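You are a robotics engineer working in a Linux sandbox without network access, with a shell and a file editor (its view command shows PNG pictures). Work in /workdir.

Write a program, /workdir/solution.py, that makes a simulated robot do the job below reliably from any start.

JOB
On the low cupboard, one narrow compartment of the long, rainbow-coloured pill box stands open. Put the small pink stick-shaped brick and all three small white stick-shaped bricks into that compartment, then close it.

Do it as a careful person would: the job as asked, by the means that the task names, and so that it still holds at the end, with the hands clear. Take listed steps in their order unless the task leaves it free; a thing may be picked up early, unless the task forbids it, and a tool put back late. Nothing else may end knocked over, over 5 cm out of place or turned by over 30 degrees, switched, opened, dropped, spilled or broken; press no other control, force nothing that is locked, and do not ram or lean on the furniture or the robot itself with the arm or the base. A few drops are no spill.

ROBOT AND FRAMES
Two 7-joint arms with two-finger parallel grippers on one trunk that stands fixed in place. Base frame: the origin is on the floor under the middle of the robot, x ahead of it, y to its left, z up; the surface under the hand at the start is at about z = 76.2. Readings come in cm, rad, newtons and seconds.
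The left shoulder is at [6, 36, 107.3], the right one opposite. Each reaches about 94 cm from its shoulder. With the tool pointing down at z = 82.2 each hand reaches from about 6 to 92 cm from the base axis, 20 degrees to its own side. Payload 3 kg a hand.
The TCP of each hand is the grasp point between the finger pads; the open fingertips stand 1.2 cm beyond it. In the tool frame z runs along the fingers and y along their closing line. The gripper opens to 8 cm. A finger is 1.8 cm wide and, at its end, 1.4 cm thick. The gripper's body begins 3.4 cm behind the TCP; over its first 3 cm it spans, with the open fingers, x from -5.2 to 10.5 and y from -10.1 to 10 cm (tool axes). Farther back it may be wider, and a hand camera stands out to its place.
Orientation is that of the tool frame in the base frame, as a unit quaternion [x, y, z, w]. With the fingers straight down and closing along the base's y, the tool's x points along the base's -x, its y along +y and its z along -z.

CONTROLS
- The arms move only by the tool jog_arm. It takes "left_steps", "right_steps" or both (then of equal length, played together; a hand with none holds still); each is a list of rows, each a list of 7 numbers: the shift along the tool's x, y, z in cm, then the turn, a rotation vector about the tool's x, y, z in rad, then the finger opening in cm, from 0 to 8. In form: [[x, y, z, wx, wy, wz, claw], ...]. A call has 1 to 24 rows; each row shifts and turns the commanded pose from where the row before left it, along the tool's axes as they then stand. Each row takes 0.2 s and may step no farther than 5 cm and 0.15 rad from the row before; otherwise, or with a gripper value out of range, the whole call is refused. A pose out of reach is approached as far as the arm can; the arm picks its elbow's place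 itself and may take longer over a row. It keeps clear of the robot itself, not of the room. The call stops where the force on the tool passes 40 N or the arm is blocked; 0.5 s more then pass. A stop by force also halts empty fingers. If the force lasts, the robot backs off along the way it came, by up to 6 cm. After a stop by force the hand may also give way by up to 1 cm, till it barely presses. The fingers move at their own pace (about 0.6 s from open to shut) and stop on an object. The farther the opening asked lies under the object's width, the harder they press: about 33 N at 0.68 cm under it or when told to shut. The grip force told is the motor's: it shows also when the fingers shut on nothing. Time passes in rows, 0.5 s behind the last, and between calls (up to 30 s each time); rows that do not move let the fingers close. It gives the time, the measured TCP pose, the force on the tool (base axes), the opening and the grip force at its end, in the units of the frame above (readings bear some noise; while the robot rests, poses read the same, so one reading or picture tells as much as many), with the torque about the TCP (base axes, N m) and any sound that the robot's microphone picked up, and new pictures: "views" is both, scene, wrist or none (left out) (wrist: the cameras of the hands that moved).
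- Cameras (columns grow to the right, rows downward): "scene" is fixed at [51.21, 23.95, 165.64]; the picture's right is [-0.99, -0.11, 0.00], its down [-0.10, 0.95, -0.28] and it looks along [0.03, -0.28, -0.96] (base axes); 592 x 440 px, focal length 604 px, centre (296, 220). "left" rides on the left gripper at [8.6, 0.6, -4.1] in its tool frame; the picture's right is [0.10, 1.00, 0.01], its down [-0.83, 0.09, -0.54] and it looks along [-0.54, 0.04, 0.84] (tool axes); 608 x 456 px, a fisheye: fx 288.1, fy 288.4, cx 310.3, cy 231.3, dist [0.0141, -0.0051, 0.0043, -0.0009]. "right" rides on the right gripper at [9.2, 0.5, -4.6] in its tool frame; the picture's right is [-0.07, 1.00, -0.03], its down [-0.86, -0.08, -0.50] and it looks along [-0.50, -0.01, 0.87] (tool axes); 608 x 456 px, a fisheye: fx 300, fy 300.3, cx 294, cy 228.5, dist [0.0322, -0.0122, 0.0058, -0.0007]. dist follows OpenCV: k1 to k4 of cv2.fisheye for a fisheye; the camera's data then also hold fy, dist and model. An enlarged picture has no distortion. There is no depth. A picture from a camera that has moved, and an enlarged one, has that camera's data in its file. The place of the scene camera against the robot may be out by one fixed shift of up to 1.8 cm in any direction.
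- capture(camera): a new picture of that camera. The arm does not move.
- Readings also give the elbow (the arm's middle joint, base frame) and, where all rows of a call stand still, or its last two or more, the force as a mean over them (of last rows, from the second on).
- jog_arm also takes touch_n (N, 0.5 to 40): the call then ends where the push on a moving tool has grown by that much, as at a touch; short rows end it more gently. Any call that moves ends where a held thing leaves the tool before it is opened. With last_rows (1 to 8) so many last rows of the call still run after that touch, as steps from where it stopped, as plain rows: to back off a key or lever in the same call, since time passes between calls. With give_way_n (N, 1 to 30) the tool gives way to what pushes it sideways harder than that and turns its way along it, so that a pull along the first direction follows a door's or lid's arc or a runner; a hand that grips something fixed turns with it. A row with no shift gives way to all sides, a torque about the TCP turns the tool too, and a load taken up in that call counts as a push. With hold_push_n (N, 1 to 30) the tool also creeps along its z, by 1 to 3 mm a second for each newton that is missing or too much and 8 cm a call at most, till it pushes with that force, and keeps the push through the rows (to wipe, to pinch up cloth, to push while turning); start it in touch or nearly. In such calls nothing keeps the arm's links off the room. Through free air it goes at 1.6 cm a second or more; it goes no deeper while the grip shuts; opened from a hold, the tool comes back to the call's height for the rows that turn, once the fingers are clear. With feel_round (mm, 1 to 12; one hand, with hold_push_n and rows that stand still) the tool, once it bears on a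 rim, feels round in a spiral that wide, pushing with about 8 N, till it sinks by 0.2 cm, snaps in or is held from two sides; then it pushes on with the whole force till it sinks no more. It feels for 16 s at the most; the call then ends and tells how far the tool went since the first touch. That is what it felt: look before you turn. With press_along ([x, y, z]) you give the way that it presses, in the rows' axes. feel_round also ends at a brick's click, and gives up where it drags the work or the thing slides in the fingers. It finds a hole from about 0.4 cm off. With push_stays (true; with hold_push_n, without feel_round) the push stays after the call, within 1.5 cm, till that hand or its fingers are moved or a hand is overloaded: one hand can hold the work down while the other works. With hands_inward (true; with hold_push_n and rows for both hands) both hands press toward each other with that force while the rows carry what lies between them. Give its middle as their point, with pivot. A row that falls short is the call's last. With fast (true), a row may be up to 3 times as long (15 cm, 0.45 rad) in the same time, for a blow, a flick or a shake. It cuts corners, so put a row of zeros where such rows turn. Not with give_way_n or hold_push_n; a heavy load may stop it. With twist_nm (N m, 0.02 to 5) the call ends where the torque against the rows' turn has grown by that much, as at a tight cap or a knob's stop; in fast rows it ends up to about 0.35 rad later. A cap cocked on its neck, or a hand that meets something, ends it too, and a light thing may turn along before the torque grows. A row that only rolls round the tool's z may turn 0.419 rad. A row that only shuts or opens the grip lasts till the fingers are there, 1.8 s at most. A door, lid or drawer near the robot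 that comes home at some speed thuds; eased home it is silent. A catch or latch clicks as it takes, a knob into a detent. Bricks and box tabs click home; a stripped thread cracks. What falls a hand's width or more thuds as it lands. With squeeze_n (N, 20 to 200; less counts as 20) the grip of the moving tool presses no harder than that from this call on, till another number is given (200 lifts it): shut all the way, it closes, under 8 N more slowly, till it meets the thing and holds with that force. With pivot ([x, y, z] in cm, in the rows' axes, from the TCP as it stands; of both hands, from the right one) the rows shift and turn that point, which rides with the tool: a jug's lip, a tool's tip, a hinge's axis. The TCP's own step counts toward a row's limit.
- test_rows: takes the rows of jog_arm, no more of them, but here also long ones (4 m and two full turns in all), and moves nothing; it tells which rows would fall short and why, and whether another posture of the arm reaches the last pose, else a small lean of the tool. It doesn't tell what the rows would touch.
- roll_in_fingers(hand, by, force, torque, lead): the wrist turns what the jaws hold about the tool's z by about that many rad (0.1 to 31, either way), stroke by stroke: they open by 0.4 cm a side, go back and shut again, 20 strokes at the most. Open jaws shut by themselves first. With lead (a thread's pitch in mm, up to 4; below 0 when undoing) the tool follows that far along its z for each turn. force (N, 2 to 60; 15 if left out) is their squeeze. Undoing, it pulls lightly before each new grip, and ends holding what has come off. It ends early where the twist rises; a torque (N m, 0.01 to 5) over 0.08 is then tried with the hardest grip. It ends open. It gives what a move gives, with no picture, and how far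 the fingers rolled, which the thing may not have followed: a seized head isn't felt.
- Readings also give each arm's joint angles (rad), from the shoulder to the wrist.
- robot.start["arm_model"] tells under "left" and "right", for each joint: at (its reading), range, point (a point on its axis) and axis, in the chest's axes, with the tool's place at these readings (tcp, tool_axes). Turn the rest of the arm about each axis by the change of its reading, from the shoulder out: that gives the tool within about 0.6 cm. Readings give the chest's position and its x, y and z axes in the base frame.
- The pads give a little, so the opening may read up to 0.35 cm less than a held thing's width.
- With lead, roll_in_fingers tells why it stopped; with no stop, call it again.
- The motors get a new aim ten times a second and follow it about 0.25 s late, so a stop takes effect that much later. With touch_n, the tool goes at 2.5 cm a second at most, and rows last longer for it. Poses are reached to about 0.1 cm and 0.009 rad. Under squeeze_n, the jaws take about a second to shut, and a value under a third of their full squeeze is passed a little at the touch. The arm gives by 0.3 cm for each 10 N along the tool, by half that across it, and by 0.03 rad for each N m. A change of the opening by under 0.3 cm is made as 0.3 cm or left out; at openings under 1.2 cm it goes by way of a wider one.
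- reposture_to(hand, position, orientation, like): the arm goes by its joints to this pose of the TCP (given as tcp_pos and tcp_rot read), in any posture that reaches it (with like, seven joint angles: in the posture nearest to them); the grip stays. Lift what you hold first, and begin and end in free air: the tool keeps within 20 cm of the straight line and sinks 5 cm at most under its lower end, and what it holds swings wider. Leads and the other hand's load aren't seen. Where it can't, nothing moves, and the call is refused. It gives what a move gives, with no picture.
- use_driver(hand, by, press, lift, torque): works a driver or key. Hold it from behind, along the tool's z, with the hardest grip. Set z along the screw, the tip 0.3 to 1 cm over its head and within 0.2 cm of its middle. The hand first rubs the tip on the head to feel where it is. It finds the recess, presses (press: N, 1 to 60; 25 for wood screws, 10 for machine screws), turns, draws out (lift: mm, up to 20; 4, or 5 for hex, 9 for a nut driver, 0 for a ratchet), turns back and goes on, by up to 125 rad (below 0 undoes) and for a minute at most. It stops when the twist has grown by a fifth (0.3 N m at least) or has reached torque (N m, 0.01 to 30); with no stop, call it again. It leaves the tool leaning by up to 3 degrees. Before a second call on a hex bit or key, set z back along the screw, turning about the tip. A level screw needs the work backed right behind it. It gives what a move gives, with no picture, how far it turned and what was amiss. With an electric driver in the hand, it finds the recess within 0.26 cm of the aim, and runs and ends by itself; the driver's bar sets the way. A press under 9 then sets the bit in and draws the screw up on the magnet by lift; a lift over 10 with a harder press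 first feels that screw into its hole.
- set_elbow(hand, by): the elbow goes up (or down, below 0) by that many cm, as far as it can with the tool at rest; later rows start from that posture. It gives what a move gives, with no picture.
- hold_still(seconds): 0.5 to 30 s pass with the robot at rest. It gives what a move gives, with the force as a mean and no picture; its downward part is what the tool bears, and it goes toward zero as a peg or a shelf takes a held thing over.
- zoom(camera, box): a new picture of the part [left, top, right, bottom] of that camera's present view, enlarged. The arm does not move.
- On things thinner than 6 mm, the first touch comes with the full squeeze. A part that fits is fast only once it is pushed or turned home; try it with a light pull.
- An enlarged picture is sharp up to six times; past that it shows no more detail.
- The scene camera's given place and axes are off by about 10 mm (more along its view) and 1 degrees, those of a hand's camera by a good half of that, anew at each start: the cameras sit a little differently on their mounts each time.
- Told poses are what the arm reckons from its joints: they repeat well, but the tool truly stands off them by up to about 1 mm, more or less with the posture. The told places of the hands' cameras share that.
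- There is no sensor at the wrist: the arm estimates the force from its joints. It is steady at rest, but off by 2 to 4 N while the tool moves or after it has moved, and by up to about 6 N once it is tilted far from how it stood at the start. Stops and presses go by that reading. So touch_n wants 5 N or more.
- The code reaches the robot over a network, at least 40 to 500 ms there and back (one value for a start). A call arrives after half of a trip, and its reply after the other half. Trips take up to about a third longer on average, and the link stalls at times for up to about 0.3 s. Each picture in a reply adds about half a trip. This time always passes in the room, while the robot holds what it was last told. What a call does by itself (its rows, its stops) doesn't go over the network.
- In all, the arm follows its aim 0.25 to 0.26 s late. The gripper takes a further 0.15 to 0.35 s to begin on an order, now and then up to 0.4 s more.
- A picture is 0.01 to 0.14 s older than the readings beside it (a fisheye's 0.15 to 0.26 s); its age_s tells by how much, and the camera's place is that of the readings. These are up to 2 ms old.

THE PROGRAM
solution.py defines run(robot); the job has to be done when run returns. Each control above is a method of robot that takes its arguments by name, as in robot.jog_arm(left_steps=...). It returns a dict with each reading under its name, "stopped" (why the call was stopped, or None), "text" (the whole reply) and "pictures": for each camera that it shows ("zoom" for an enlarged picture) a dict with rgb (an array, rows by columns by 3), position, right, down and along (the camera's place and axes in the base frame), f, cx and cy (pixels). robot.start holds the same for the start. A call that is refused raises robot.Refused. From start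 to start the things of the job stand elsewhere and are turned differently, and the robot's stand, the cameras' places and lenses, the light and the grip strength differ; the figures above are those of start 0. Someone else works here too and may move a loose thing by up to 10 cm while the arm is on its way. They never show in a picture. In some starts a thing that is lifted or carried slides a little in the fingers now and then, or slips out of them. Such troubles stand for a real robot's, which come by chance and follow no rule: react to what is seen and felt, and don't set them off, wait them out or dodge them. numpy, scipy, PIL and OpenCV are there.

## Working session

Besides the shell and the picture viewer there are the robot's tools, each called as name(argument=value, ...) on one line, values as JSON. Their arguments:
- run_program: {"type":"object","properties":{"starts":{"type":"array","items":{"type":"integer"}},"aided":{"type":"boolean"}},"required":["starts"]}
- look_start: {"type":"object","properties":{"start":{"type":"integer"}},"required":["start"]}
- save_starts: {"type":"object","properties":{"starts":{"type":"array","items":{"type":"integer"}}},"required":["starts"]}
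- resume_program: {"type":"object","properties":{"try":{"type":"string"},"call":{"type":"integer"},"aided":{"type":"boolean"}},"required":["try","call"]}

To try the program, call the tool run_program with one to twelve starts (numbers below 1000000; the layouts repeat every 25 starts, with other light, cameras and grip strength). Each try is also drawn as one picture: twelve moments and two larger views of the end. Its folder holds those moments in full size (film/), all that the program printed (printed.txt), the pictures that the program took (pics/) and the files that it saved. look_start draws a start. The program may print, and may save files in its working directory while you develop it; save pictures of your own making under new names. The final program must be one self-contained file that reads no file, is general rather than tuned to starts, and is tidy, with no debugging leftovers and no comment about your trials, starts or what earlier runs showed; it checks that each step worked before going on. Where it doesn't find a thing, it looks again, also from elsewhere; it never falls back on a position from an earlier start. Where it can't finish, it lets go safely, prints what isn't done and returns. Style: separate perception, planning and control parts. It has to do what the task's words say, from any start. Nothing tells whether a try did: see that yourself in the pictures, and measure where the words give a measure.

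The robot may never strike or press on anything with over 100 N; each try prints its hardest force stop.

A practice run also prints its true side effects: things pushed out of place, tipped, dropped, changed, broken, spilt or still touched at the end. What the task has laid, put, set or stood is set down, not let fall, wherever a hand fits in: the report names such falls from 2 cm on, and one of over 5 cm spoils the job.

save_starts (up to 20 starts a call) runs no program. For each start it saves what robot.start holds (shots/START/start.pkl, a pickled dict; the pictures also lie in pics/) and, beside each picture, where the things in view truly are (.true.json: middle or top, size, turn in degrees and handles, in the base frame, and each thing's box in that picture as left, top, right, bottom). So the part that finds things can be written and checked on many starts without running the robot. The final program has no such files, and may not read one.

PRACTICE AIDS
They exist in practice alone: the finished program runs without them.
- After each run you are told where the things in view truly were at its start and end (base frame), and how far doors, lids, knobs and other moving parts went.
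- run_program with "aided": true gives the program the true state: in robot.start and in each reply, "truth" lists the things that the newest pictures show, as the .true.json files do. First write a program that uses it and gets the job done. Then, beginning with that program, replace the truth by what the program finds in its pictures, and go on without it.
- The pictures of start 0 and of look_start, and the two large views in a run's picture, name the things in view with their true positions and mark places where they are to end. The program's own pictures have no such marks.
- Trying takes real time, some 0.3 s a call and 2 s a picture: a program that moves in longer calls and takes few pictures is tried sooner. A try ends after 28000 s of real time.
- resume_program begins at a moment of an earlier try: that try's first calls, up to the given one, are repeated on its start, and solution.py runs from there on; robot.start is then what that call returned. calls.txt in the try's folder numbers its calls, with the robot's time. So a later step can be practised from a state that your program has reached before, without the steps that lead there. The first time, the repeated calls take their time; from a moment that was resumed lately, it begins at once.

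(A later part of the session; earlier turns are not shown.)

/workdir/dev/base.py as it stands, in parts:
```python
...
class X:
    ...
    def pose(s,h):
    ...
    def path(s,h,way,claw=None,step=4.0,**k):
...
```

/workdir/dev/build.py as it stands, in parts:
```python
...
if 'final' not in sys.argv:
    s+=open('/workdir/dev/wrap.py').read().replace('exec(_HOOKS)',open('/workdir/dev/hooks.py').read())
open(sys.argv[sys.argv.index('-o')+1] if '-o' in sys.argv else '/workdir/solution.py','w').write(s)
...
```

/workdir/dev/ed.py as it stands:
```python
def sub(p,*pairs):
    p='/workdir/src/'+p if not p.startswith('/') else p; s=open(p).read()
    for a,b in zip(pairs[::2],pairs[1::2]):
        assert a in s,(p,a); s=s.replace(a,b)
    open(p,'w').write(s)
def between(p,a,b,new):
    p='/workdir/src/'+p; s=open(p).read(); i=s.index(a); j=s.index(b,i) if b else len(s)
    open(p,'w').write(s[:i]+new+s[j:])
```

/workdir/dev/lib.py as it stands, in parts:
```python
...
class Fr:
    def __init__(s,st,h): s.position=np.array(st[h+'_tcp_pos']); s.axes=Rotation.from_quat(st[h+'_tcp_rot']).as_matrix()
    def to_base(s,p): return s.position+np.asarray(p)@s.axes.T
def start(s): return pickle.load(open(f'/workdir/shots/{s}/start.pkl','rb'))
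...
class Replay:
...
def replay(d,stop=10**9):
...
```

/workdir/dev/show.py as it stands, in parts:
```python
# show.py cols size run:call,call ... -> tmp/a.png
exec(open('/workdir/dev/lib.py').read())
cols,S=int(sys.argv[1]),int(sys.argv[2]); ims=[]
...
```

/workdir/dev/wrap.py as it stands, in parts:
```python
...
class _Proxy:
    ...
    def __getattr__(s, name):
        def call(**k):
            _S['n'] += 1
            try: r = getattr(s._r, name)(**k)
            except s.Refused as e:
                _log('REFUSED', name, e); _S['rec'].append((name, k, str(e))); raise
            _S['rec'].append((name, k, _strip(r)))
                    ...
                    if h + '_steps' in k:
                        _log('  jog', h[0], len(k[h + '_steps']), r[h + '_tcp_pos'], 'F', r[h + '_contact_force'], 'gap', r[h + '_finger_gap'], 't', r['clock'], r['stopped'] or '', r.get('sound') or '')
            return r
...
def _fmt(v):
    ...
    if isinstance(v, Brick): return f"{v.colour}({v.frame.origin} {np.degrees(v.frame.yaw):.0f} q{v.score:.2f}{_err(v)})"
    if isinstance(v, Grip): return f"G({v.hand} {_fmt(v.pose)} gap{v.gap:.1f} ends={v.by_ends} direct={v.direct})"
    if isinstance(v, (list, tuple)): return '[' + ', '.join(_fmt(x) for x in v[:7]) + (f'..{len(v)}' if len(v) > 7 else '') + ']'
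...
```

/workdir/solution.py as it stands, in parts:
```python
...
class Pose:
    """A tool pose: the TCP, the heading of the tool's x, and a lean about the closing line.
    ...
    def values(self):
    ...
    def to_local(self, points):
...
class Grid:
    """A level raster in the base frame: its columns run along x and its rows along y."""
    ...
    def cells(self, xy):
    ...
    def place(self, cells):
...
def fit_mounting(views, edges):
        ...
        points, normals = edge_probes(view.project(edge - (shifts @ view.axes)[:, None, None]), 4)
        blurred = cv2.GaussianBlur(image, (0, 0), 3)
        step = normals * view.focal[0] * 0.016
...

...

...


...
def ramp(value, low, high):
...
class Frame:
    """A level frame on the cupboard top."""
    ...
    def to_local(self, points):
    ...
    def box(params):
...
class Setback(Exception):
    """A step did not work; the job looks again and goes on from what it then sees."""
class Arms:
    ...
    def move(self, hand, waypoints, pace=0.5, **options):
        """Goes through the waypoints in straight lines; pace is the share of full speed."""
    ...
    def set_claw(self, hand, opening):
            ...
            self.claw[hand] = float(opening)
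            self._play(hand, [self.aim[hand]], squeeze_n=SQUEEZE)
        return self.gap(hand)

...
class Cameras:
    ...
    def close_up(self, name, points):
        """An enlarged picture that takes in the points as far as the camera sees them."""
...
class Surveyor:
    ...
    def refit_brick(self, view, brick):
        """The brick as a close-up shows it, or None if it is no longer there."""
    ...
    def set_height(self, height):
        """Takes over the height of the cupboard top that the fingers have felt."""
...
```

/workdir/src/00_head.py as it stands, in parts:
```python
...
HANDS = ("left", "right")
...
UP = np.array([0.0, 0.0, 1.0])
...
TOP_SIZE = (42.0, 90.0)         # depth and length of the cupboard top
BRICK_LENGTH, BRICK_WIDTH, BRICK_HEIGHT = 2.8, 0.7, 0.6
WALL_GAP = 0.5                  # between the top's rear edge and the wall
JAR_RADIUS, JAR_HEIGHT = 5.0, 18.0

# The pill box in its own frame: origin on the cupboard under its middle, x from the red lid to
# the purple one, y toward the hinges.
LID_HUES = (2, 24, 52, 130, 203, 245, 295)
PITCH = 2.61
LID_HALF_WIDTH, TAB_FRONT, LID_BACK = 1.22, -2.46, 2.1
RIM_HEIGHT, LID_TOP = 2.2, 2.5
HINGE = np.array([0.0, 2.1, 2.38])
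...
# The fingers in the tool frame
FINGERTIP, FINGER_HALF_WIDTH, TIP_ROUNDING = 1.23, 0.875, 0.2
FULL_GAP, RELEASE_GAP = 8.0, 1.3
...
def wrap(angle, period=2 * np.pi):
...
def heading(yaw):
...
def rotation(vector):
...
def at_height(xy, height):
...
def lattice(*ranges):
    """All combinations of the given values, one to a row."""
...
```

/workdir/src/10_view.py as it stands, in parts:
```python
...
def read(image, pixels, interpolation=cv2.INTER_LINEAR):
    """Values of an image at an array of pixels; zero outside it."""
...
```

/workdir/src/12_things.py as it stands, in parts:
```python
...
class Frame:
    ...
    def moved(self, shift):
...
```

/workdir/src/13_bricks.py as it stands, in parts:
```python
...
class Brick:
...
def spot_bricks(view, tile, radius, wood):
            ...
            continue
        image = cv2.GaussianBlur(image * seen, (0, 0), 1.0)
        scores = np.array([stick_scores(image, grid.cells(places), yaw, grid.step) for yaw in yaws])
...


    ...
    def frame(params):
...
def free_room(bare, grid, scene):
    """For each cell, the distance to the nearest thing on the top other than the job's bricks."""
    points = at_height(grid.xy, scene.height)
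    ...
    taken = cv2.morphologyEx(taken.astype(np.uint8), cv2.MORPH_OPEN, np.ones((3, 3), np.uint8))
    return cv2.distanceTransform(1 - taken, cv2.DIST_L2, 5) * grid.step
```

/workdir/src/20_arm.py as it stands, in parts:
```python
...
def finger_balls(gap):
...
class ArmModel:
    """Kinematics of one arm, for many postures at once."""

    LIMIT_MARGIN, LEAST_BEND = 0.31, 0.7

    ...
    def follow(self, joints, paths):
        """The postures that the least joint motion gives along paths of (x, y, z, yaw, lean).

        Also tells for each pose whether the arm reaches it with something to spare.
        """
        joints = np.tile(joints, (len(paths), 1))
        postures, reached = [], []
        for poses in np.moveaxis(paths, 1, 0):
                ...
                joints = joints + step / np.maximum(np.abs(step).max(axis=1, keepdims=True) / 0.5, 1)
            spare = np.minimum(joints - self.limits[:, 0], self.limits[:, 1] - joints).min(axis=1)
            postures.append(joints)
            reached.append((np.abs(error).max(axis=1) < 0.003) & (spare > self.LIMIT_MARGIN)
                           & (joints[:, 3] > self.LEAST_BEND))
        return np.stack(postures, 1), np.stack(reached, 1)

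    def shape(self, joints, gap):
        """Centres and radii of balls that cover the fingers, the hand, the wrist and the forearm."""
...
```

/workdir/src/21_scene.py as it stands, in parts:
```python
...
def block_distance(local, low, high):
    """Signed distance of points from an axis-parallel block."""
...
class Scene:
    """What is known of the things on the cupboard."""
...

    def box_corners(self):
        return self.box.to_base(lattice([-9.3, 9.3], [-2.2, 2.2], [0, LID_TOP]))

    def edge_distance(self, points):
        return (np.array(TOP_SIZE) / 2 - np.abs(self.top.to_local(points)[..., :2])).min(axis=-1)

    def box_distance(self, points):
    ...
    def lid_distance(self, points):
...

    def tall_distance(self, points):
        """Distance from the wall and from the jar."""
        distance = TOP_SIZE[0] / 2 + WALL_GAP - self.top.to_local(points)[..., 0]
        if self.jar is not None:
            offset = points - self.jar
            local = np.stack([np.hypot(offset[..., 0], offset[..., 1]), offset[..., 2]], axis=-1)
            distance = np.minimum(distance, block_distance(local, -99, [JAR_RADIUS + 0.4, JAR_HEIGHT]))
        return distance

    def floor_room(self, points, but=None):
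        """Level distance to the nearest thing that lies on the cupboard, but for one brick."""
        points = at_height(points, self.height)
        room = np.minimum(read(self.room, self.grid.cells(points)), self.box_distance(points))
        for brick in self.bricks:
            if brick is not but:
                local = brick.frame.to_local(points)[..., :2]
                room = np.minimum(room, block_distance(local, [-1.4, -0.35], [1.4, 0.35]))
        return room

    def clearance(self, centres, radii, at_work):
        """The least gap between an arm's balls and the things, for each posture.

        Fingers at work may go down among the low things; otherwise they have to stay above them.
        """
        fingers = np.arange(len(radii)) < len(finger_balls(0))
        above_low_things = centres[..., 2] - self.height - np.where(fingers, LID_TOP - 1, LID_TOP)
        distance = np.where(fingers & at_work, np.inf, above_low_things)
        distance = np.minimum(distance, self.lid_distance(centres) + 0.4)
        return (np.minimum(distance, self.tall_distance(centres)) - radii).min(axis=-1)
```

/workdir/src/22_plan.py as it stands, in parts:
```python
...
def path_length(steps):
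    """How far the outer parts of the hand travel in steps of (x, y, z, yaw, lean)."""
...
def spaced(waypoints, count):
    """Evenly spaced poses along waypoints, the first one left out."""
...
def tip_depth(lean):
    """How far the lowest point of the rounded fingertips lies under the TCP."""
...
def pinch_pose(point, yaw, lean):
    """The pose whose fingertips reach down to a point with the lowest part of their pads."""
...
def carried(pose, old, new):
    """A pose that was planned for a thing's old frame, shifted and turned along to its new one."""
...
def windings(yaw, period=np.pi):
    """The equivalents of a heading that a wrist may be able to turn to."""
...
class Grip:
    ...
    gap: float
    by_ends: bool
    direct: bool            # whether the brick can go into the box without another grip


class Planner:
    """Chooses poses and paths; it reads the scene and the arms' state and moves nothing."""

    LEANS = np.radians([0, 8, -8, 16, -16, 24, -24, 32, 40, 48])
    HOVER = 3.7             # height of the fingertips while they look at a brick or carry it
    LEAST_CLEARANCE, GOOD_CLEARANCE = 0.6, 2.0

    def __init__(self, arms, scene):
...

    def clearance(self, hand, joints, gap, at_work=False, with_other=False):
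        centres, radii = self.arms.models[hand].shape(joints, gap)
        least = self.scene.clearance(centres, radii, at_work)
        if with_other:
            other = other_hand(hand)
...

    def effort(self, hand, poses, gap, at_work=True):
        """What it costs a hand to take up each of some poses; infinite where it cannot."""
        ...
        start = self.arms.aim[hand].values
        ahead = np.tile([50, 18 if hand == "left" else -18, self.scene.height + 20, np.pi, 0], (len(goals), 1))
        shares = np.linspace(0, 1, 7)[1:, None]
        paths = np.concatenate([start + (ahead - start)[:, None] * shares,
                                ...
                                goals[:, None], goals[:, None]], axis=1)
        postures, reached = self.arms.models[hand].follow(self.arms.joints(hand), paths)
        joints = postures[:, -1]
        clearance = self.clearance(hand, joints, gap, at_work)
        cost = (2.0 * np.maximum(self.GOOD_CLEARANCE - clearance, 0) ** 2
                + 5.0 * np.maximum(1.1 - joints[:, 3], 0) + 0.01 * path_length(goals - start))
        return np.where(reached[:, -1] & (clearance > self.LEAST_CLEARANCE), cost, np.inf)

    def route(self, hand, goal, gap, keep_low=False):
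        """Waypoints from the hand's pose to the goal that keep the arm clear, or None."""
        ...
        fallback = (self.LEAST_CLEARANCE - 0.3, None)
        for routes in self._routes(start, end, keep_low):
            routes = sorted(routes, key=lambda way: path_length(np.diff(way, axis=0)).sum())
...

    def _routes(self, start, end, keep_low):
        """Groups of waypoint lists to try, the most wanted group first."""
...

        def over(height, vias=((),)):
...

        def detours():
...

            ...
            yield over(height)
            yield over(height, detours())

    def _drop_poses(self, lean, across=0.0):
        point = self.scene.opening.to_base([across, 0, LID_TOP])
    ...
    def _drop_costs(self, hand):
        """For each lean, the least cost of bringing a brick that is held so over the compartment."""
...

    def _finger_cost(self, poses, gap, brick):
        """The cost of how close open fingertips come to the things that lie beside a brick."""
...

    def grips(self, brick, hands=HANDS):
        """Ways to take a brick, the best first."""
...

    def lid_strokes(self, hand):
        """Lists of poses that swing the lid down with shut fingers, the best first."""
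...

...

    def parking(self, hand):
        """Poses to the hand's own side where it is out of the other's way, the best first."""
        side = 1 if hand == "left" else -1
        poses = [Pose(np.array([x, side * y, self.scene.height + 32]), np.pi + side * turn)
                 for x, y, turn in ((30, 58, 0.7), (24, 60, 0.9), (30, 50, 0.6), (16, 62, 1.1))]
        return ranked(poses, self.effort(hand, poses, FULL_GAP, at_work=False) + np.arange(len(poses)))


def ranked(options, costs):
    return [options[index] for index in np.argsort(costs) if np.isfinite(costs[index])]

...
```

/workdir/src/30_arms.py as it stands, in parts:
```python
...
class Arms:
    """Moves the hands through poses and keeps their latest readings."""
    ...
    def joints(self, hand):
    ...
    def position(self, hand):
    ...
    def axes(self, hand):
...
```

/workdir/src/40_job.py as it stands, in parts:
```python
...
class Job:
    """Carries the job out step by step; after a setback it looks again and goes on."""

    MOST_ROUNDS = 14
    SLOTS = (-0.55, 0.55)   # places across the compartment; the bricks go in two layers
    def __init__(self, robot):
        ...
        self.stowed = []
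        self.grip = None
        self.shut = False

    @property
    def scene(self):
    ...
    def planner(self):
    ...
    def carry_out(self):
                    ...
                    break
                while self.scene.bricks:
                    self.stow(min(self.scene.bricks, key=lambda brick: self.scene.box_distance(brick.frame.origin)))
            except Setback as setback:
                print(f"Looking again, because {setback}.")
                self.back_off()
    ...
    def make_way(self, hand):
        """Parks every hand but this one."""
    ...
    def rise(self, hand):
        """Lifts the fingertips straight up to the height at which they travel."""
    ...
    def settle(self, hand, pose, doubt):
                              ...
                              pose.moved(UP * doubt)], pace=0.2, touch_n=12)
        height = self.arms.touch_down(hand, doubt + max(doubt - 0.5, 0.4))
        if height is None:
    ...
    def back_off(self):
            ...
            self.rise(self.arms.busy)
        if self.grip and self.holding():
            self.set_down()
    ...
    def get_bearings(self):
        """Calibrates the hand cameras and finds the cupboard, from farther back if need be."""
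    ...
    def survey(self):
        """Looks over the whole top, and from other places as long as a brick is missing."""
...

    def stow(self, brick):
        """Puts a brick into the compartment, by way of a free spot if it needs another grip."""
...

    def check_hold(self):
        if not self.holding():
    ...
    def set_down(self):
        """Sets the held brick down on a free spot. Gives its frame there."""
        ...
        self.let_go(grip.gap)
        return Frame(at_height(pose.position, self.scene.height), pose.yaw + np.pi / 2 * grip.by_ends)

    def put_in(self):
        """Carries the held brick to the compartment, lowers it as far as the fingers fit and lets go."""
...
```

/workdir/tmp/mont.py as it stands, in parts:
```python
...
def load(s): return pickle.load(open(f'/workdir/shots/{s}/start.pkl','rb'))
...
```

```bash
cd /workdir && cat > dev/touch.py <<'EOF'
exec(open('/workdir/dev/lib.py').read())
out={}
for d in sorted(sum([glob.glob('/workdir/runs/'+a) for a in sys.argv[1:]],[])):
    rec=pickle.load(open(d+'/rec.pkl','rb')); T=[]
    for n,(name,k,r) in enumerate(rec):
        if name=='jog_arm' and r['stopped'] and k.get('touch_n')==6:
            h='left' if 'left_steps' in k else 'right'; f=Fr(r,h); T.append((round(np.degrees(np.arcsin(f.axes[2,0]))/4)*4,f.position[2],n))
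    tr=[t for t in rec[0][2]['truth'] if t['name']=='parts box'][0]['top'][2]-0.16
    flat=[z-1.23 for l,z,n in T if l==0 and z-1.23<tr+0.25]; z0=np.median(flat) if flat else tr
    for l,z,n in T: out.setdefault((l,z-z0>3),[]).append(round(z-z0-tip_depth(np.radians(l)),2))
for k in sorted(out): print(k,np.array(out[k]))
EOF
python dev/touch.py '00[78]_*'; grep -v ' route ' runs/008_start19/log.txt | sed -n '18,56p' | cut -c1-150 | grep -E 'refit|settle|hover_over|grips|stopped'
cat > dev/t4.py <<'EOF'
exec(open('/workdir/dev/lib.py').read())
j,r=replay('/workdir/runs/008_start17',57)
P=j.planner; b=min(j.scene.bricks,key=lambda b:j.scene.box_distance(b.frame.origin))
print(j.arms.aim, j.arms.joints('right'))
for g in P.grips(b)[:6]:
    goal=g.pose.moved(UP*3.7); s=j.arms.aim[g.hand].values
    way=next(P._routes(s,goal.values,False))[0]; path=np.array([[s,*spaced(way,20)]])
    q,ok=j.arms.models[g.hand].follow(j.arms.joints(g.hand),path)
    print(g.hand,goal.values,ok[0].astype(int),q[0,-1],P.clearance(g.hand,q[0],2,with_other=True)[-6:])
EOF
python dev/t4.py
```

```text
(-16, np.True_) [2.61]
(0, np.False_) [-0.01  0.    0.    0.02 -0.01 -0.    0.    0.   -0.01  0.01  0.    0.58  0.01 -0.01  0.01 -0.    0.    0.   -0.    0.   -0.    0.   -0.02  0.    0.01]
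(0, np.True_) [2.54 2.55 2.54 2.55 2.54 2.55 2.55 2.57 2.52 2.52 2.55 2.53 2.56 2.54 2.55 2.54 2.55 2.55 2.56 2.55 2.55 2.55 2.54 2.55 2.57 2.55 2.55]
(8, np.False_) [0.03 0.02]
(8, np.True_) [2.54 2.57]
(16, np.False_) [0.07 0.03 0.05]
(16, np.True_) [2.57 2.58 2.6 ]
(24, np.False_) [0.07 0.37 0.51]
(24, np.True_) [2.59]
[20]    > hover_over [white([57.3  -4.41 74.89] 129 q0.82 err[ 0.3  -0.01] 1)]
[20]     grips [G(right P([57.3  -4.41 76.12] 129 0) gap1.6 ends=False direct=True), G(right P([57.3  -4.41 76.12] 309 0) gap1.6 ends=False direct=Tru
[25]    refit_brick white([58.15 -5.92 74.89] 129 q0.71 err[-2.05  3.38] -1) (0.1s)
[25]    > hover_over [white([58.15 -5.92 74.89] 129 q0.71 err[-2.05  3.38] -1)]
[25]     grips [G(right P([58.15 -5.92 76.12] 129 0) gap1.6 ends=False direct=True), G(right P([58.12 -5.88 76.2 ] 129 8) gap1.6 ends=False direct=Tru
[27]    refit_brick None (0.0s)
[43]    > hover_over [white([ 61.5  -10.97  74.86] 128 q1.00 err[0.1  0.23] -1)]
[43]     grips [G(right P([ 61.57 -10.92  76.27] 398 24) gap3.7 ends=True direct=False), G(right P([ 61.57 -10.92  76.23] 398 16) gap3.7 ends=True dir
[48]    refit_brick white([ 61.16 -11.37  74.86] 129 q0.99 err[-0.24 -0.17] 0) (0.1s)
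[50]       jog r 24 [61.27, -11.32, 76.88] F [-0.4, -1.8, 0.1] gap 3.68 t 70.9 stopped in row 13 (right hand): the force on the tool changed by as muc
replay ended at 58 jog_arm
{'left': Pose(position=array([ 30.  ,  58.  , 107.25]), yaw=3.8415926535897933, lean=0.0), 'right': Pose(position=array([ 49.03, -36.35,  80.01]), yaw=5.886277695274563, lean=0.0)} [-0.79  0.36  0.65  2.57 -0.68  0.35 -2.26]
right [ 37.76 -35.32  80.13   6.24   0.14] [1 1 1 1 1 1 1 1 0 0 0 0 0 0 0 0 0 0 0 0 0] [-1.49 -0.01  1.51  3.06 -0.03 -0.06 -3.05] [4.44 4.53 3.95 3.65 3.86 4.07]
right [ 37.8  -35.32  80.2    6.24   0.28] [1 1 1 1 1 1 1 0 0 0 0 0 0 0 0 0 0 0 0 0 0] [ 0.62  0.22 -0.38  2.67  2.55  0.   -5.39] [4.33 4.66 3.94 3.54 3.39 2.25]
right [ 37.76 -35.25  80.24   1.09   0.42] [1 1 1 1 1 1 1 1 1 1 1 1 1 1 1 0 0 0 0 0 0] [-0.65  0.12  0.7   2.84  1.57  0.29  0.54] [2.87 2.94 3.12 3.51 2.73 1.91]
left [ 37.76 -35.32  80.13  -0.04   0.14] [1 0 0 0 0 0 0 1 1 1 1 1 1 1 1 1 1 1 1 1 1] [ 1.29  1.08 -0.19  1.1   0.05  0.91 -2.  ] [ -7.87 -10.69 -11.24 -12.2  -12.2  -10.89]
left [ 37.8  -35.32  80.2   -0.04   0.28] [1 0 0 0 0 0 1 1 1 1 1 1 1 1 1 1 1 1 1 1 1] [ 1.29  1.05 -0.15  1.18 -0.18  0.82 -1.84] [ -8.76 -11.5  -11.53 -11.53 -10.04  -8.56]
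left [ 37.72 -35.32  80.05  -0.04   0.  ] [1 0 0 0 0 0 0 1 1 1 1 1 1 1 1 1 0 1 1 1 1] [ 1.3   1.15 -0.27  0.98  0.29  1.05 -2.14] [ -6.77  -9.38 -10.02 -11.69 -11.52 -11.83]
```

```bash
cd /workdir && cat > dev/t5.py <<'EOF'
exec(open('/workdir/dev/lib.py').read())
for s in (0,11,17):
    st=start(s); m=ArmModel(st['arm_model']['right'],np.array(st['chest position']),st['chest axes']); print(m.points[0],m.points[1])
print(m.limits.T); print(m.points); print(m.axes)
# how well are postures predicted, and how near to the limits did the arm get
for d in sorted(glob.glob('/workdir/runs/00[78]_*')):
    rec=pickle.load(open(d+'/rec.pkl','rb')); st=rec[0][2]; A=Arms(type('R',(),{'start':st})); last=st; E=[];Q=[]
    for n,(name,k,r) in enumerate(rec):
        if name=='jog_arm':
            h='left' if 'left_steps' in k else 'right'; f=Fr(last,h); p,R=f.position,f.axes; path=[]
            if len(k[h+'_steps'])>5 and not r['stopped']:
                for row in k[h+'_steps']:
                    p=p+R@row[:3]; R=R@rotation(row[3:6]); path.append([*p,np.arctan2(R[0,1],-R[1,1]),np.arcsin(R[2,0])])
                q,ok=A.models[h].follow(np.array(last[h+'_joint angles']),np.array([path])); E.append(np.abs(q[0,-1]-r[h+'_joint angles']).max()); Q.append(r[h+'_joint angles'])
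        if 'left_tcp_pos' in r: last=r
    print(d[-11:],np.percentile(E,[50,90,100]),np.min(Q,0),np.max(Q,0),sum(x[0]=='set_elbow' for x in rec))
EOF
python dev/t5.py
```

```text
[  6.   -36.   107.29] [  6.   -36.   107.29]
[  5.99 -36.   107.3 ] [  5.99 -36.   107.3 ]
[  5.97 -36.   107.29] [  5.97 -36.   107.29]
[[-2.86 -1.73 -2.86  0.1  -2.86 -0.58 -3.65]
 [ 2.86  1.73  2.86  3.04  2.86  3.12  2.08]]
[[  5.97 -36.   107.29]
 [  5.97 -36.   107.29]
 [ -5.02 -29.85 136.27]
 [  1.72 -33.29 139.56]
 [ 32.57 -49.55 121.5 ]
 [ 32.57 -49.55 121.5 ]
 [ 40.33 -53.68 110.78]]
[[ 0.    0.    1.  ]
 [ 0.49  0.87  0.  ]
 [-0.35  0.19  0.92]
 [ 0.46  0.89 -0.01]
 [ 0.68 -0.36 -0.64]
 [ 0.47  0.88  0.  ]
 [-0.    0.   -1.  ]]
/007_start2 [0.01 0.02 0.04] [-0.54 -0.75 -0.3   1.22 -0.79  0.54 -2.45] [0.38 1.06 0.69 2.7  0.08 1.25 1.14] 0
/007_start7 [0.01 0.03 0.04] [-1.16 -0.79 -0.35  1.15 -0.71  0.62 -2.88] [0.31 1.09 1.08 2.71 0.68 1.46 1.05] 1
/008_start0 [0.01 0.02 0.02] [-0.43 -0.84 -0.54  1.7  -0.41  0.71 -0.68] [0.8  0.73 0.38 2.7  0.02 1.25 0.42] 0
/008_start1 [0.01 0.01 0.01] [-0.45 -0.78 -0.41  1.27 -0.31  1.16 -0.61] [0.17 0.5  0.23 2.72 0.07 1.38 1.11] 0
008_start11 [0.01 0.02 0.02] [-0.53 -0.82 -0.49  1.05 -0.48  0.67 -1.47] [0.44 0.85 0.48 2.69 0.01 1.49 1.16] 0
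008_start13 [0.01 0.03 0.03] [-0.56 -0.95 -0.61  1.39 -0.79  0.3  -0.79] [0.67 0.48 0.32 2.72 0.05 1.41 0.93] 0
008_start14 [0.01 0.02 0.03] [-0.28 -0.81 -0.49  1.06 -0.37  0.42 -0.93] [0.76 0.93 0.28 2.71 0.16 1.46 1.29] 0
008_start17 [0.02 0.04 0.05] [-1.81 -1.09 -0.5   2.05 -0.68  0.24 -2.25] [0.68 0.37 1.05 2.71 0.72 1.44 0.89] 1
008_start19 [0.02 0.03 0.03] [-0.34 -0.83 -0.54  1.32 -1.06  0.03 -2.6 ] [0.5  0.74 0.38 2.71 0.04 1.37 1.48] 0
/008_start5 [0.01 0.02 0.03] [-0.74 -0.82 -0.5   1.27 -0.7   0.44 -1.94] [0.37 0.88 0.65 2.72 0.02 1.38 1.19] 0
/008_start8 [0.01 0.03 0.04] [-0.45 -0.76 -0.34  1.75 -0.26  0.68 -0.66] [0.65 0.71 0.33 2.7  0.03 1.19 0.33] 0
/008_start9 [0.02 0.03 0.03] [-0.49 -0.79 -0.4   1.9  -0.62  0.26 -0.56] [0.33 0.58 0.63 2.72 0.02 1.21 1.59] 0
```

```bash
cd /workdir && cat > tmp/e1.py <<'EOF'
exec(open('/workdir/dev/ed.py').read())
sub('00_head.py','RIM_HEIGHT, LID_TOP = 2.2, 2.5','RIM_HEIGHT, LID_TOP = 2.2, 2.55','PITCH = 2.61','PITCH = 2.6',
 '1.23, 0.875, 0.2','1.23, 0.875, 0.02',
 'JAR_RADIUS, JAR_HEIGHT = 5.0, 18.0\n','JAR_RADIUS, JAR_HEIGHT = 5.0, 18.0\nCLUTTER_HEIGHT = 2.4            # of the trays, the scale and whatever else lies about\n')
between('21_scene.py','    def box_corners','    def edge_distance','''    def box_corners(self):
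        return self.box.to_base(lattice([-9.3, 9.3], [-2.2, 2.2], [0, RIM_HEIGHT]))

''')
between('21_scene.py','    def tall_distance',None,'''    def tall_distance(self, points):
        """Distance from the jar and the wall, with room for switches and door handles on the wall."""
        x, y, z = np.moveaxis(self.top.to_local(points), -1, 0)
        fittings = np.maximum(3 * ramp(z, 32, 42), 9 * ramp(np.abs(y) - TOP_SIZE[1] / 2, 0, 10))
        distance = TOP_SIZE[0] / 2 + WALL_GAP - fittings - x
        if self.jar is not None:
            local = np.stack([np.linalg.norm((points - self.jar)[..., :2], axis=-1), z], axis=-1)
            distance = np.minimum(distance, block_distance(local, -99, [JAR_RADIUS + 0.4, JAR_HEIGHT]))
        return distance

    def low_distance(self, points, but=None):
        """Distance from the things that lie on the cupboard, but for one brick."""
        above = points[..., 2] - self.height - CLUTTER_HEIGHT
        room = read(self.room, self.grid.cells(points))
        distance = np.minimum(block_distance(np.stack([room, above], axis=-1), -99, 0), self.box_distance(points))
        for brick in self.bricks:
            if brick is not but:
                size = np.array([BRICK_LENGTH / 2, BRICK_WIDTH / 2, BRICK_HEIGHT])
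                distance = np.minimum(distance, block_distance(brick.frame.to_local(points), -size, size))
        return distance

    def clearance(self, centres, radii, at_work):
        """The least gap between an arm's balls and the things, for each posture.

        A hand at work may go down among the low things; on its way it has to stay above them all.
        """
        fingers = np.arange(len(radii)) < len(finger_balls(0))
        height = centres[..., 2] - self.height
        if at_work:
            distance = np.where(fingers, np.inf, np.minimum(self.low_distance(centres), height) + 0.4)
        else:
            distance = height - np.where(fingers, LID_TOP - 1, LID_TOP)
        distance = np.minimum(distance, self.lid_distance(centres) + 0.4)
        return (np.minimum(distance, self.tall_distance(centres)) - radii).min(axis=-1)


''')
sub('22_plan.py','''    by_ends: bool
    direct: bool            # whether the brick can go into the box without another grip
''','''    skew: float             # of the brick against the pads; a small one is pressed straight
    direct: bool            # whether the brick can go into the box without another grip
    brick: Brick
''',
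'''    LEANS = np.radians([0, 8, -8, 16, -16, 24, -24, 32, 40, 48])
''','''    LEANS = np.radians([0, 8, -8, 16, -16, 24, -24, 32, 40, 48])
    SKEWS = np.radians([0, 10, -10, 20, -20, 30, -30, 50, -50, 60, -60, 70, -70, 80, -80, 90])
    SELF_RIGHTING = np.radians(35)
''',
'''        least = self.scene.clearance(centres, radii, at_work)
''','''        lifts = np.linspace(0, self.HOVER, 3) if at_work else [0]
        least = np.min([self.scene.clearance(centres + lift * UP, radii, at_work) for lift in lifts], axis=0)
''',
'''        ahead = np.tile([50, 18 if hand == "left" else -18, self.scene.height + 20, np.pi, 0], (len(goals), 1))
''','''        ahead = np.tile(self._ahead(hand), (len(goals), 1))
''',
'''    def effort(self''','''    def _ahead(self, hand):
        """A pose in the middle of a hand's range, from which the wrist winds either way."""
        return np.array([48, 20 if hand == "left" else -20, self.scene.height + JAR_HEIGHT + 4.5, np.pi, 0])

    def effort(self''',
'''        joints = postures[:, -1]
        clearance = self.clearance(hand, joints, gap, at_work)
        cost = (2.0 * np.maximum(self.GOOD_CLEARANCE - clearance, 0) ** 2
                + 5.0 * np.maximum(1.1 - joints[:, 3], 0) + 0.01 * path_length(goals - start))
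        return np.where(reached[:, -1] & (clearance > self.LEAST_CLEARANCE), cost, np.inf)
''','''        clearance, spare = np.zeros(len(goals)), spare[:, -1]
        if (spare > 0).any():
            clearance[spare > 0] = self.clearance(hand, postures[spare > 0, -1], gap, at_work)
        cost = (2.0 * np.maximum(self.GOOD_CLEARANCE - clearance, 0) ** 2
                + 30.0 * np.maximum(0.3 - spare, 0) ** 2 + 0.01 * path_length(goals - start))
        return np.where(clearance > self.LEAST_CLEARANCE, cost, np.inf)
''',
'''        postures, reached = self.arms.models[hand].follow(self.arms.joints(hand), paths)
        clearance, spare''','''        postures, spare = self.arms.models[hand].follow(self.arms.joints(hand), paths)
        clearance, spare''',
'''                postures, reached = self.arms.models[hand].follow(self.arms.joints(hand), paths)
                sound = reached[:, -1] & (np.diff(reached.astype(int), axis=1) >= 0).all(axis=1)
                for index in np.flatnonzero(sound):
''','''                postures, spare = self.arms.models[hand].follow(self.arms.joints(hand), paths)
                for index in np.flatnonzero((spare > min(spare[0, 0], 0) - 0.03).all(axis=1)):
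''',
'''            yield over(height, detours())
''','''            yield over(height, detours())
        yield over(over_jar, [(self._ahead(hand),)])
''','self._routes(start, end, keep_low)','self._routes(hand, start, end, keep_low)','def _routes(self, start','def _routes(self, hand, start')
between('22_plan.py','    def _finger_cost','    def lid_strokes','''    def _finger_room(self, poses, gap, brick):
        """How close open fingers come to the things that lie beside a brick."""
        finger = np.concatenate([lattice([-0.88, 0, 0.88], [0, 0.7, 1.45], [FINGERTIP, 0.3, -0.6]),
                                 lattice([-1, 1], [0.6, 2.1], [-1.5]), lattice([-1.1, 1.1], [0.6, 2.7], [-2.5])])
        fingers = np.concatenate([(finger + [0, gap / 2, 0]) * [1, side, 1] for side in (-1, 1)])
        return self.scene.low_distance(np.array([pose.to_base(fingers) for pose in poses]), brick).min(axis=1)

    def _pinches(self, brick, skew):
        """Poses for taking a brick at a skew, each with the opening and the cost that its room gives."""
        cos, sin = np.cos(skew), abs(np.sin(skew))
        width = min((BRICK_WIDTH + 2.0 * sin) / max(cos, 0.1), BRICK_LENGTH * sin + BRICK_WIDTH * cos)
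        centred = [pinch_pose(brick.frame.origin, yaw, lean)
                   for lean in self.LEANS for yaw in windings(brick.frame.yaw - skew)]
        offsets = (0.0,) if abs(skew) < self.SELF_RIGHTING else (0.0, -0.5 * sin ** 4, 0.5 * sin ** 4)
        choices = []
        for offset, play in itertools.product(offsets, (0.9, 0.6)):
            poses = [pose.moved(offset * heading(pose.yaw)) for pose in centred]
            room = self._finger_room(poses, width + play, brick)
            costs = 7.0 * np.maximum(0.8 - room, 0) ** 2 + 20 * (room < 0.1) + 2 * abs(offset) + 2 * (0.9 - play)
            choices.append([(pose, width + play, cost) for pose, cost in zip(poses, costs)])
        return [min(choice, key=lambda option: option[2]) for choice in zip(*choices)]

    def grips(self, bricks, failed):
        """Ways to take one of some bricks, the best first; those like a failed one come late."""
        drop_costs = {hand: dict(zip(self.LEANS, self._drop_costs(hand))) for hand in HANDS}
        grips, costs = [], []
        for skew, brick in itertools.product(self.SKEWS, bricks):
            straightens = abs(skew) < self.SELF_RIGHTING
            skew_cost = 4 * abs(skew) if straightens else 2 + 6 * (np.pi / 2 - abs(skew))
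            if min(costs, default=np.inf) < skew_cost + 5.0 * (not straightens):
                continue
            poses, gaps, room_costs = zip(*self._pinches(brick, skew))
            for hand in HANDS:
                relayed = 5.0 + min(*drop_costs[hand].values(), 4.0)
                for pose, gap, cost in zip(poses, gaps, self.effort(hand, poses, max(gaps)) + room_costs):
                    onward = drop_costs[hand][pose.lean] + 3 * abs(pose.lean) if straightens else np.inf
                    failures = sum(np.linalg.norm(pose.position - old.position) < 1.5
                                   and abs(wrap(pose.yaw - old.yaw, np.pi)) < 0.3 for old in failed)
                    grips.append(Grip(hand, pose, gap, skew, onward < relayed, brick))
                    costs.append(cost + skew_cost + min(onward, relayed) + 3 * abs(pose.lean)
                                 + 1.0 * (hand != self.arms.busy) + 5.0 * failures)
        return ranked(grips, costs)

    def relays(self, grip):
        """Poses to set a held brick down at so that it can be taken afresh, the best first."""
        scene = self.scene
        spots = scene.top.to_base(lattice(np.arange(-16, 17, 2.5), np.arange(-40, 41, 2.5), [0]))
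        room = np.minimum(scene.low_distance(spots), scene.edge_distance(spots))
        awkward = (0.03 * np.linalg.norm(spots - grip.pose.position, axis=1)
                   + 0.02 * np.linalg.norm(spots - scene.box.origin, axis=1) + np.maximum(5.5 - room, 0)
                   + 0.3 * np.maximum(14 - scene.tall_distance(spots), 0))
        chosen = [index for index in np.argsort(awkward) if room[index] > 3.5][:100]
        layings = [(index, yaw) for index in chosen for yaw in windings(0.0, np.pi / 6)]
        retake = np.full(len(layings), np.inf)
        for hand in HANDS:
            drop_costs = self._drop_costs(hand) + 6 * np.abs(self.LEANS)
            lean = self.LEANS[drop_costs.argmin()]
            for turn in {grip.skew, grip.skew - np.pi * np.sign(grip.skew)}:
                poses = [pinch_pose(spots[index], yaw + turn, lean) for index, yaw in layings]
                cost = self.effort(hand, poses, 2.0) + drop_costs.min() + 1.0 * (hand != grip.hand)
                retake = np.minimum(retake, cost)
        poses = [pinch_pose(spots[index], yaw, grip.pose.lean) for index, yaw in layings]
        return ranked(poses, self.effort(grip.hand, poses, grip.gap) + retake + awkward[[i for i, _ in layings]])

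''')
between('22_plan.py','    def parking','def ranked','''    def parking(self, hand):
        """Poses to the hand's own side where it is out of the other's way, the best first."""
        shoulder = at_height(self.arms.models[hand].points[0], self.scene.height + 33)
        turns = np.radians([50, 70, 90, 30, 105]) * (1 if hand == "left" else -1)
        poses = [Pose(shoulder + 36 * heading(turn), np.pi + turn) for turn in turns]
        return ranked(poses, self.effort(hand, poses, FULL_GAP, at_work=False) + np.arange(len(poses)))


''')
sub('20_arm.py','''        Also tells for each pose whether the arm reaches it with something to spare.
''','''        Also gives the joint angle to spare at each pose; it is negative where the pose is out of reach.
''','postures, reached = [], []','postures, spares = [], []',
'''            spare = np.minimum(joints - self.limits[:, 0], self.limits[:, 1] - joints).min(axis=1)
            postures.append(joints)
            reached.append((np.abs(error).max(axis=1) < 0.003) & (spare > self.LIMIT_MARGIN)
                           & (joints[:, 3] > self.LEAST_BEND))
        return np.stack(postures, 1), np.stack(reached, 1)
''','''            spare = np.minimum(joints - self.limits[:, 0], self.limits[:, 1] - joints).min(axis=1)
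            spare = np.minimum(spare - self.LIMIT_MARGIN, joints[:, 3] - self.LEAST_BEND)
            postures.append(joints)
            spares.append(np.where(np.abs(error).max(axis=1) < 0.003, spare, -9.0))
        return np.stack(postures, 1), np.stack(spares, 1)
''','LIMIT_MARGIN, LEAST_BEND = 0.31, 0.7','LIMIT_MARGIN, LEAST_BEND = 0.3, 0.68')
sub('13_bricks.py','''    return cv2.distanceTransform(1 - taken, cv2.DIST_L2, 5) * grid.step
''','''    outside, inside = (cv2.distanceTransform(part, cv2.DIST_L2, 5) for part in (1 - taken, taken))
    return (outside - inside) * grid.step
''','the distance to the nearest thing on','the signed distance to the nearest thing on','cv2.GaussianBlur(image * seen,','cv2.GaussianBlur(image,')
between('40_job.py','    def stow','    def check_hold','''    def stow(self):
        """Takes the handiest brick to the compartment, or to a free spot if it needs another grip."""
        self.take()
        brick = self.grip.brick
        if self.grip.direct:
            self.put_in()
            self.stowed.append(brick.colour)
        else:
            self.scene.bricks.append(replace(brick, frame=self.set_down()))

    def hover(self, bricks):
        """Brings a hand over one of some bricks, in the best grip that it can get to."""
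        no_path = []
        for grip in self.planner.grips(bricks, self.failed):
            if len(no_path) > 15:
                break
            if any(hand == grip.hand and path_length(values - grip.pose.values) < 4 for hand, values in no_path):
                continue
            self.make_way(grip.hand)
            way = self.planner.route(grip.hand, grip.pose.moved(UP * Planner.HOVER), grip.gap)
            if way:
                self.arms.set_claw(grip.hand, grip.gap)
                self.arms.move(grip.hand, way, pace=0.7)
                return grip
            no_path.append((grip.hand, grip.pose.values))
        raise Setback("no hand can get at a brick")

    def aim(self):
        """Hovers over a brick till a close-up shows it in place. Gives the grip and that close-up."""
        bricks = self.scene.bricks
        for _ in range(3):
            grip = self.hover(bricks)
            brick = grip.brick
            view = self.cameras.close_up(grip.hand, brick.frame.origin + lattice([-3.5, 3.5], [-3.5, 3.5], [0]))
            seen = self.surveyor.refit_brick(view, brick)
            if not seen:
                self.failed.append(grip.pose)
                break
            self.scene.bricks.remove(brick)
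            pose = carried(grip.pose, brick.frame, seen.frame)
            if path_length(pose.values - grip.pose.values) < 1.2:
                return replace(grip, pose=pose, brick=seen), view
            bricks = [seen]
            self.scene.bricks.append(seen)
        raise Setback(f"a {brick.colour} brick is no longer where it was")

    def take(self):
        """Feels for the top beside a brick, grips the brick just above it and lifts it."""
        arms, surveyor = self.arms, self.surveyor
        grip, view = self.aim()
        hand, pose, brick = grip.hand, grip.pose, grip.brick
        self.failed.append(pose)
        higher = self.settle(hand, pose, 0.9 if surveyor.height_felt else 1.6)
        if surveyor.height_felt and higher > 0.2:
            raise Setback(f"a finger came down on something beside a {brick.colour} brick")
        if abs(higher) > 0.05:
            level = surveyor.refit_brick(view, replace(brick, frame=brick.frame.moved(UP * higher))) or brick
            pose = carried(pose, brick.frame, level.frame)
        arms.move(hand, [arms.aim[hand].moved(UP * 0.15), pose.moved(UP * (higher + 0.15))], pace=0.1)
        straight = arms.set_claw(hand, 0.0) < BRICK_WIDTH + 0.15
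        self.grip = replace(grip, skew=0.0 if straight else grip.skew, direct=grip.direct and straight)
        if not self.holding():
            raise Setback(f"the fingers missed a {brick.colour} brick")
        self.failed.pop()
        surveyor.set_height(self.scene.height + higher)
        self.rise(hand)

    def holding(self):
        """Whether the fingers are still on the brick."""
        if self.grip and self.arms.gap(self.grip.hand) < 0.25:
            self.grip = None
        return self.grip is not None

''')
sub('40_job.py','pose.yaw + np.pi / 2 * grip.by_ends','pose.yaw + grip.skew','doubt + max(doubt - 0.5, 0.4)','doubt + 1.0',
'if self.grip and self.holding():','if self.holding():',
'''        self.grip = None
        self.shut''','''        self.grip = None
        self.failed = []    # poses at which a grip has failed
        self.shut''',
'''                while self.scene.bricks:
                    self.stow(min(self.scene.bricks, key=lambda brick: self.scene.box_distance(brick.frame.origin)))
''','''                for _ in range(3 * len(self.scene.bricks)):
                    if self.scene.bricks:
                        self.stow()
''','MOST_ROUNDS = 14','MOST_ROUNDS = 7')
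sub('/workdir/dev/wrap.py','ends={v.by_ends}','skew={np.degrees(v.skew):.0f}')
EOF
python tmp/e1.py && python dev/build.py && cat > dev/scenes.py <<'EOF'
# store the first surveyed scene of each layout (replayed with the run's own program)
import sys,glob,pickle,os,re,io,contextlib
exec(open('/workdir/dev/lib.py').read())
out=pickle.load(open('/workdir/tmp/scenes.pkl','rb')) if os.path.exists('/workdir/tmp/scenes.pkl') else {}
for d in sorted(glob.glob('/workdir/runs/*_start*')):
    s=int(d.split('start')[1])
    if s in out or s>19 or not os.path.exists(d+'/rec.pkl') or '006_' in d: continue
    G={}; exec(open(d+'/solution.py').read().split('# ---------------- development')[0],G)
    j=G['Job'](Replay(d)); j.get_bearings(); j.survey(); sc=j.scene
    out[s]=dict(top=vars(sc.top),box=vars(sc.box),jar=sc.jar,bricks=[(b.colour,vars(b.frame)) for b in sc.bricks[:4]],low=sc.grid.low,room=sc.room)
pickle.dump(out,open('/workdir/tmp/scenes.pkl','wb')); print(sorted(out))
EOF
cat > dev/kin.py <<'EOF'
# kinematic dry run of the job's planning: kin.py seed0 seed1 [layouts]
exec(open('/workdir/dev/lib.py').read())
import io,contextlib,traceback
SC=pickle.load(open('/workdir/tmp/scenes.pkl','rb'))
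def make(s,seed):
    d=SC[s]; top=Frame(**d['top']); sc=Scene(top,Frame(**d['box']),3,d['jar']); sc.grid=Grid(d['low'],d['low']+104,0.2); sc.room=d['room']
    sc.bricks=[Brick(c,Frame(**f)) for c,f in d['bricks']]
    if seed:
        rng=np.random.default_rng(seed*100+s)
        for i,b in enumerate(sc.bricks):
            while 1:
                f=Frame(b.frame.origin+heading(rng.uniform(0,7))*rng.uniform(3,10),rng.uniform(0,3.14)); p=f.to_base(lattice([-1.4,0,1.4],[-.35,.35],[0.1]))
                if sc.low_distance(p,b).min()>1.0 and sc.edge_distance(p).min()>2 and sc.tall_distance(p).min()>3: break
            sc.bricks[i]=Brick(b.colour,f)
    return sc
class KArms(Arms):
    def _play(s,hand,poses,**o):
        q,spare=s.models[hand].follow(s.joints(hand),np.array([[p.values for p in poses]]))
        c=Planner(s,replace(s.job.scene,lid_angle=0.0) if o.get('touch_n') and s.claw[hand]==0 and not s.job.grip else s.job.scene)
        cl=c.scene.clearance(*s.models[hand].shape(q[0],s.gap(hand)),True); s.least=min(s.least,cl.min())
        r=s.readings=dict(s.readings); r[hand+'_joint angles']=q[0,-1]; r[hand+'_tcp_pos']=poses[-1].position; r[hand+'_tcp_rot']=Rotation.from_matrix(poses[-1].axes).as_quat(); r['stopped']=None
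        if s.claw[hand]>0: r[hand+'_finger_gap']=s.claw[hand]
        elif 'squeeze_n' in o: r[hand+'_finger_gap']=s.job.width if poses[-1].position[2]<s.job.scene.height+2.5 else 0
        if s.job.grip: s.high=max(s.high,max(p.position[2] for p in poses)-s.job.scene.height-1.2); s.out=min(s.out,min(s.job.scene.edge_distance(p.position) for p in poses))
        s.aim[hand],s.aim_axes[hand]=poses[-1],poses[-1].axes
        return spare.min()>-0.2
    def touch_down(s,hand,depth,force=6): return s.job.expect
    def raise_elbow(s,hand): pass
class KJob(Job):
    def __init__(j,s,seed):
        j.log=[]; robot=type('R',(),{'start':start(s),'Refused':KeyError}); Job.__init__(j,robot); j.arms=a=KArms(robot); a.job=j; a.least=a.out=9; a.high=0
        S=j.surveyor; S.scene=make(s,seed); j.all=list(S.scene.bricks)
        j.cameras.calibrate=lambda h:1; j.cameras.wide=j.cameras.outlook=j.cameras.close_up=lambda *a:None
        S.overview=lambda *a:None; S.refit_box=lambda *a:0; S.refit_brick=lambda v,b:b; S.scan=lambda *a:None; S.lid_is_shut=lambda *a:True; S.held_offset=lambda *a:0.0
    def missing(j): return []
    def settle(j,hand,pose,*a,**k):
        j.expect=pose.position[2]-tip_depth(pose.lean); r=Job.settle(j,hand,pose,*a,**k); j.arms._play(hand,[pose]); return r
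    def aim(j):
        g,v=Job.aim(j); j.width=0.58 if abs(g.skew)<0.6 else 2.7
        j.log.append(f"{g.hand[0]}{np.degrees(g.pose.lean):.0f}/{np.degrees(g.skew):.0f}{'' if g.direct else 'R'}"); return g,v
if __name__=='__main__' and len(sys.argv)>2:
  lid_cover=lambda *a:1
  for seed in range(int(sys.argv[1]),int(sys.argv[2])):
    for s in map(int,sys.argv[3:]) if sys.argv[3:] else sorted(SC):
        t=time.time(); j=KJob(s,seed); o=io.StringIO()
        try:
            with contextlib.redirect_stdout(o): j.carry_out()
        except Exception: o.write(traceback.format_exc()[-300:])
        L=o.getvalue().replace('Looking again, because','').split('\n')
        print(seed,s,'OK ' if j.shut and len(j.stowed)==4 else 'BAD',' '.join(j.log),f'cl{j.arms.least:.1f} hi{j.arms.high:.0f} ed{j.arms.out:.0f} {time.time()-t:.0f}s',len(L)-1 or '',*dict.fromkeys(L),flush=True)
EOF
python dev/scenes.py && python dev/kin.py 0 1
```

```text
1679 lines
[0, 1, 2, 5, 7, 8, 9, 11, 13, 14, 17, 19]
0 0 OK  r0/0 r0/0 l0/0 l-16/-10 cl0.4 hi4 ed4 6s  
0 1 BAD  cl1.2 hi0 ed9 28s 13  there is no clear path for the left hand. dir/src/40_job.py", line 65, in make_way     self.go(other, self.planner.parking(other))     ~~~~~~~^^^^^^^^^^^^^^^^^^^^^^^^^^^^^^^^^^^^   File "/workdir/src/40_job.py", line 59, in go     raise Setback(f"there is no clear path for the {hand} hand") Setback: there is no clear path for the left hand 
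0 2 OK  l0/0 l0/0 l0/10 r8/10 cl0.4 hi4 ed3 6s  
0 5 OK  r0/0 r0/0 r0/0 r0/0 cl0.4 hi4 ed2 8s 6 dir/src/40_job.py", line 65, in make_way     self.go(other, self.planner.parking(other))     ~~~~~~~^^^^^^^^^^^^^^^^^^^^^^^^^^^^^^^^^^^^   File "/workdir/src/40_job.py", line 59, in go     raise Setback(f"there is no clear path for the {hand} hand") Setback: there is no clear path for the left hand 
0 7 BAD  cl3.8 hi0 ed9 19s 13  there is no clear path for the left hand. dir/src/40_job.py", line 65, in make_way     self.go(other, self.planner.parking(other))     ~~~~~~~^^^^^^^^^^^^^^^^^^^^^^^^^^^^^^^^^^^^   File "/workdir/src/40_job.py", line 59, in go     raise Setback(f"there is no clear path for the {hand} hand") Setback: there is no clear path for the left hand 
0 8 OK  l0/0 l0/0 l0/0 l-16/10 cl0.4 hi4 ed4 4s  
0 9 OK  l0/0 l0/30 l8/0 r24/30 cl0.4 hi4 ed3 9s  
0 11 OK  r0/0 r0/0 r0/0 r-16/-20 cl0.4 hi4 ed6 3s  
0 13 OK  r0/10 r8/0 r16/0 r24/0 cl0.4 hi4 ed7 10s  
0 14 BAD  cl5.1 hi0 ed9 18s 13  there is no clear path for the left hand. dir/src/40_job.py", line 65, in make_way     self.go(other, self.planner.parking(other))     ~~~~~~~^^^^^^^^^^^^^^^^^^^^^^^^^^^^^^^^^^^^   File "/workdir/src/40_job.py", line 59, in go     raise Setback(f"there is no clear path for the {hand} hand") Setback: there is no clear path for the left hand 
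0 17 OK  r-8/0 r32/0 r24/0 l-16/90R r0/0 cl0.6 hi4 ed9 14s  
0 19 OK  r0/0 r0/0 r0/0 r0/0 cl0.4 hi4 ed5 4s  
```

```bash
cd /workdir && cat > dev/t6.py <<'EOF'
import sys; sys.argv=sys.argv[:1]
exec(open('/workdir/dev/kin.py').read())
seen={}
for d in sorted(glob.glob('/workdir/runs/00[78]_*')):
    s=int(d.split('start')[1]); top=Frame(**SC[s]['top'])
    for name,k,r in pickle.load(open(d+'/rec.pkl','rb')):
        for t in r.get('truth') or []:
            if 'centre' in t and not any(w in t['name'] for w in ('brick','flip','tray','scale','jar','lid','box')): seen.setdefault(t['name'],{})[s]=(top.to_local(t['centre']),t.get('size'))
for k,v in seen.items(): print(k,list(v.items())[:4])
for s in SC:
    top=Frame(**SC[s]['top']); print(s,top.origin,round(np.degrees(top.yaw)),'jar',top.to_local(SC[s]['jar'])[:2],'shoulderL',top.to_local([6,36,0])[:2])
j=KJob(1,0); P=j.planner
for r,h in ((36,33),(32,38),(28,42),(25,46)):
    sh=at_height(j.arms.models['left'].points[0],j.scene.height+h); poses=[Pose(sh+r*heading(t),np.pi+t) for t in np.radians([30,50,70,90])]
    print(r,h,P.effort('left',poses,8,False),[P.route('left',p,8) is not None for p in poses])
EOF
python dev/t6.py; python dev/show.py 3 560 008_start11:10 008_start1:10 008_start0:10
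```

```text
2 [65.79  2.08 75.89] -6 jar [ -2.34 -37.05] shoulderL [-63.01  27.48]
7 [66.83  7.42 75.37] 46 jar [ -2.88 -35.31] shoulderL [-21.7   63.61]
0 [58.19 12.07 75.96] 6 jar [ -9.64 -28.55] shoulderL [-49.41  29.25]
1 [69.67 10.71 75.28] 52 jar [-4.51  7.39] shoulderL [-19.27  65.74]
11 [70.52 -3.68 76.48] 38 jar [ -4.69 -29.07] shoulderL [-26.41  70.99]
13 [ 52.43 -36.99  76.77] 1 jar [ -3.2  -34.55] shoulderL [-45.15  73.79]
14 [66.06  4.2  75.18] 46 jar [-14.4  -30.87] shoulderL [-18.85  65.29]
17 [ 47.83 -37.32  75.25] -2 jar [ -3.39 -34.74] shoulderL [-44.36  71.82]
19 [66.65  0.84 74.89] 38 jar [-11.17 -36.71] shoulderL [-26.15  65.04]
5 [71.36 -1.74 74.72] 43 jar [ -4.52 -32.7 ] shoulderL [-22.06  72.17]
8 [55.73  0.62 75.9 ] 3 jar [ -7.43 -38.66] shoulderL [-47.81  37.93]
9 [59.47  8.24 75.47] 2 jar [ -6.92 -31.98] shoulderL [-52.47  29.61]
36 33 [inf inf inf inf] [True, True, True, False]
32 38 [inf inf inf inf] [False, False, False, False]
28 42 [ inf  inf  inf 0.93] [False, False, False, False]
25 46 [0.5  1.93 0.62 0.77] [True, False, False, True]
```

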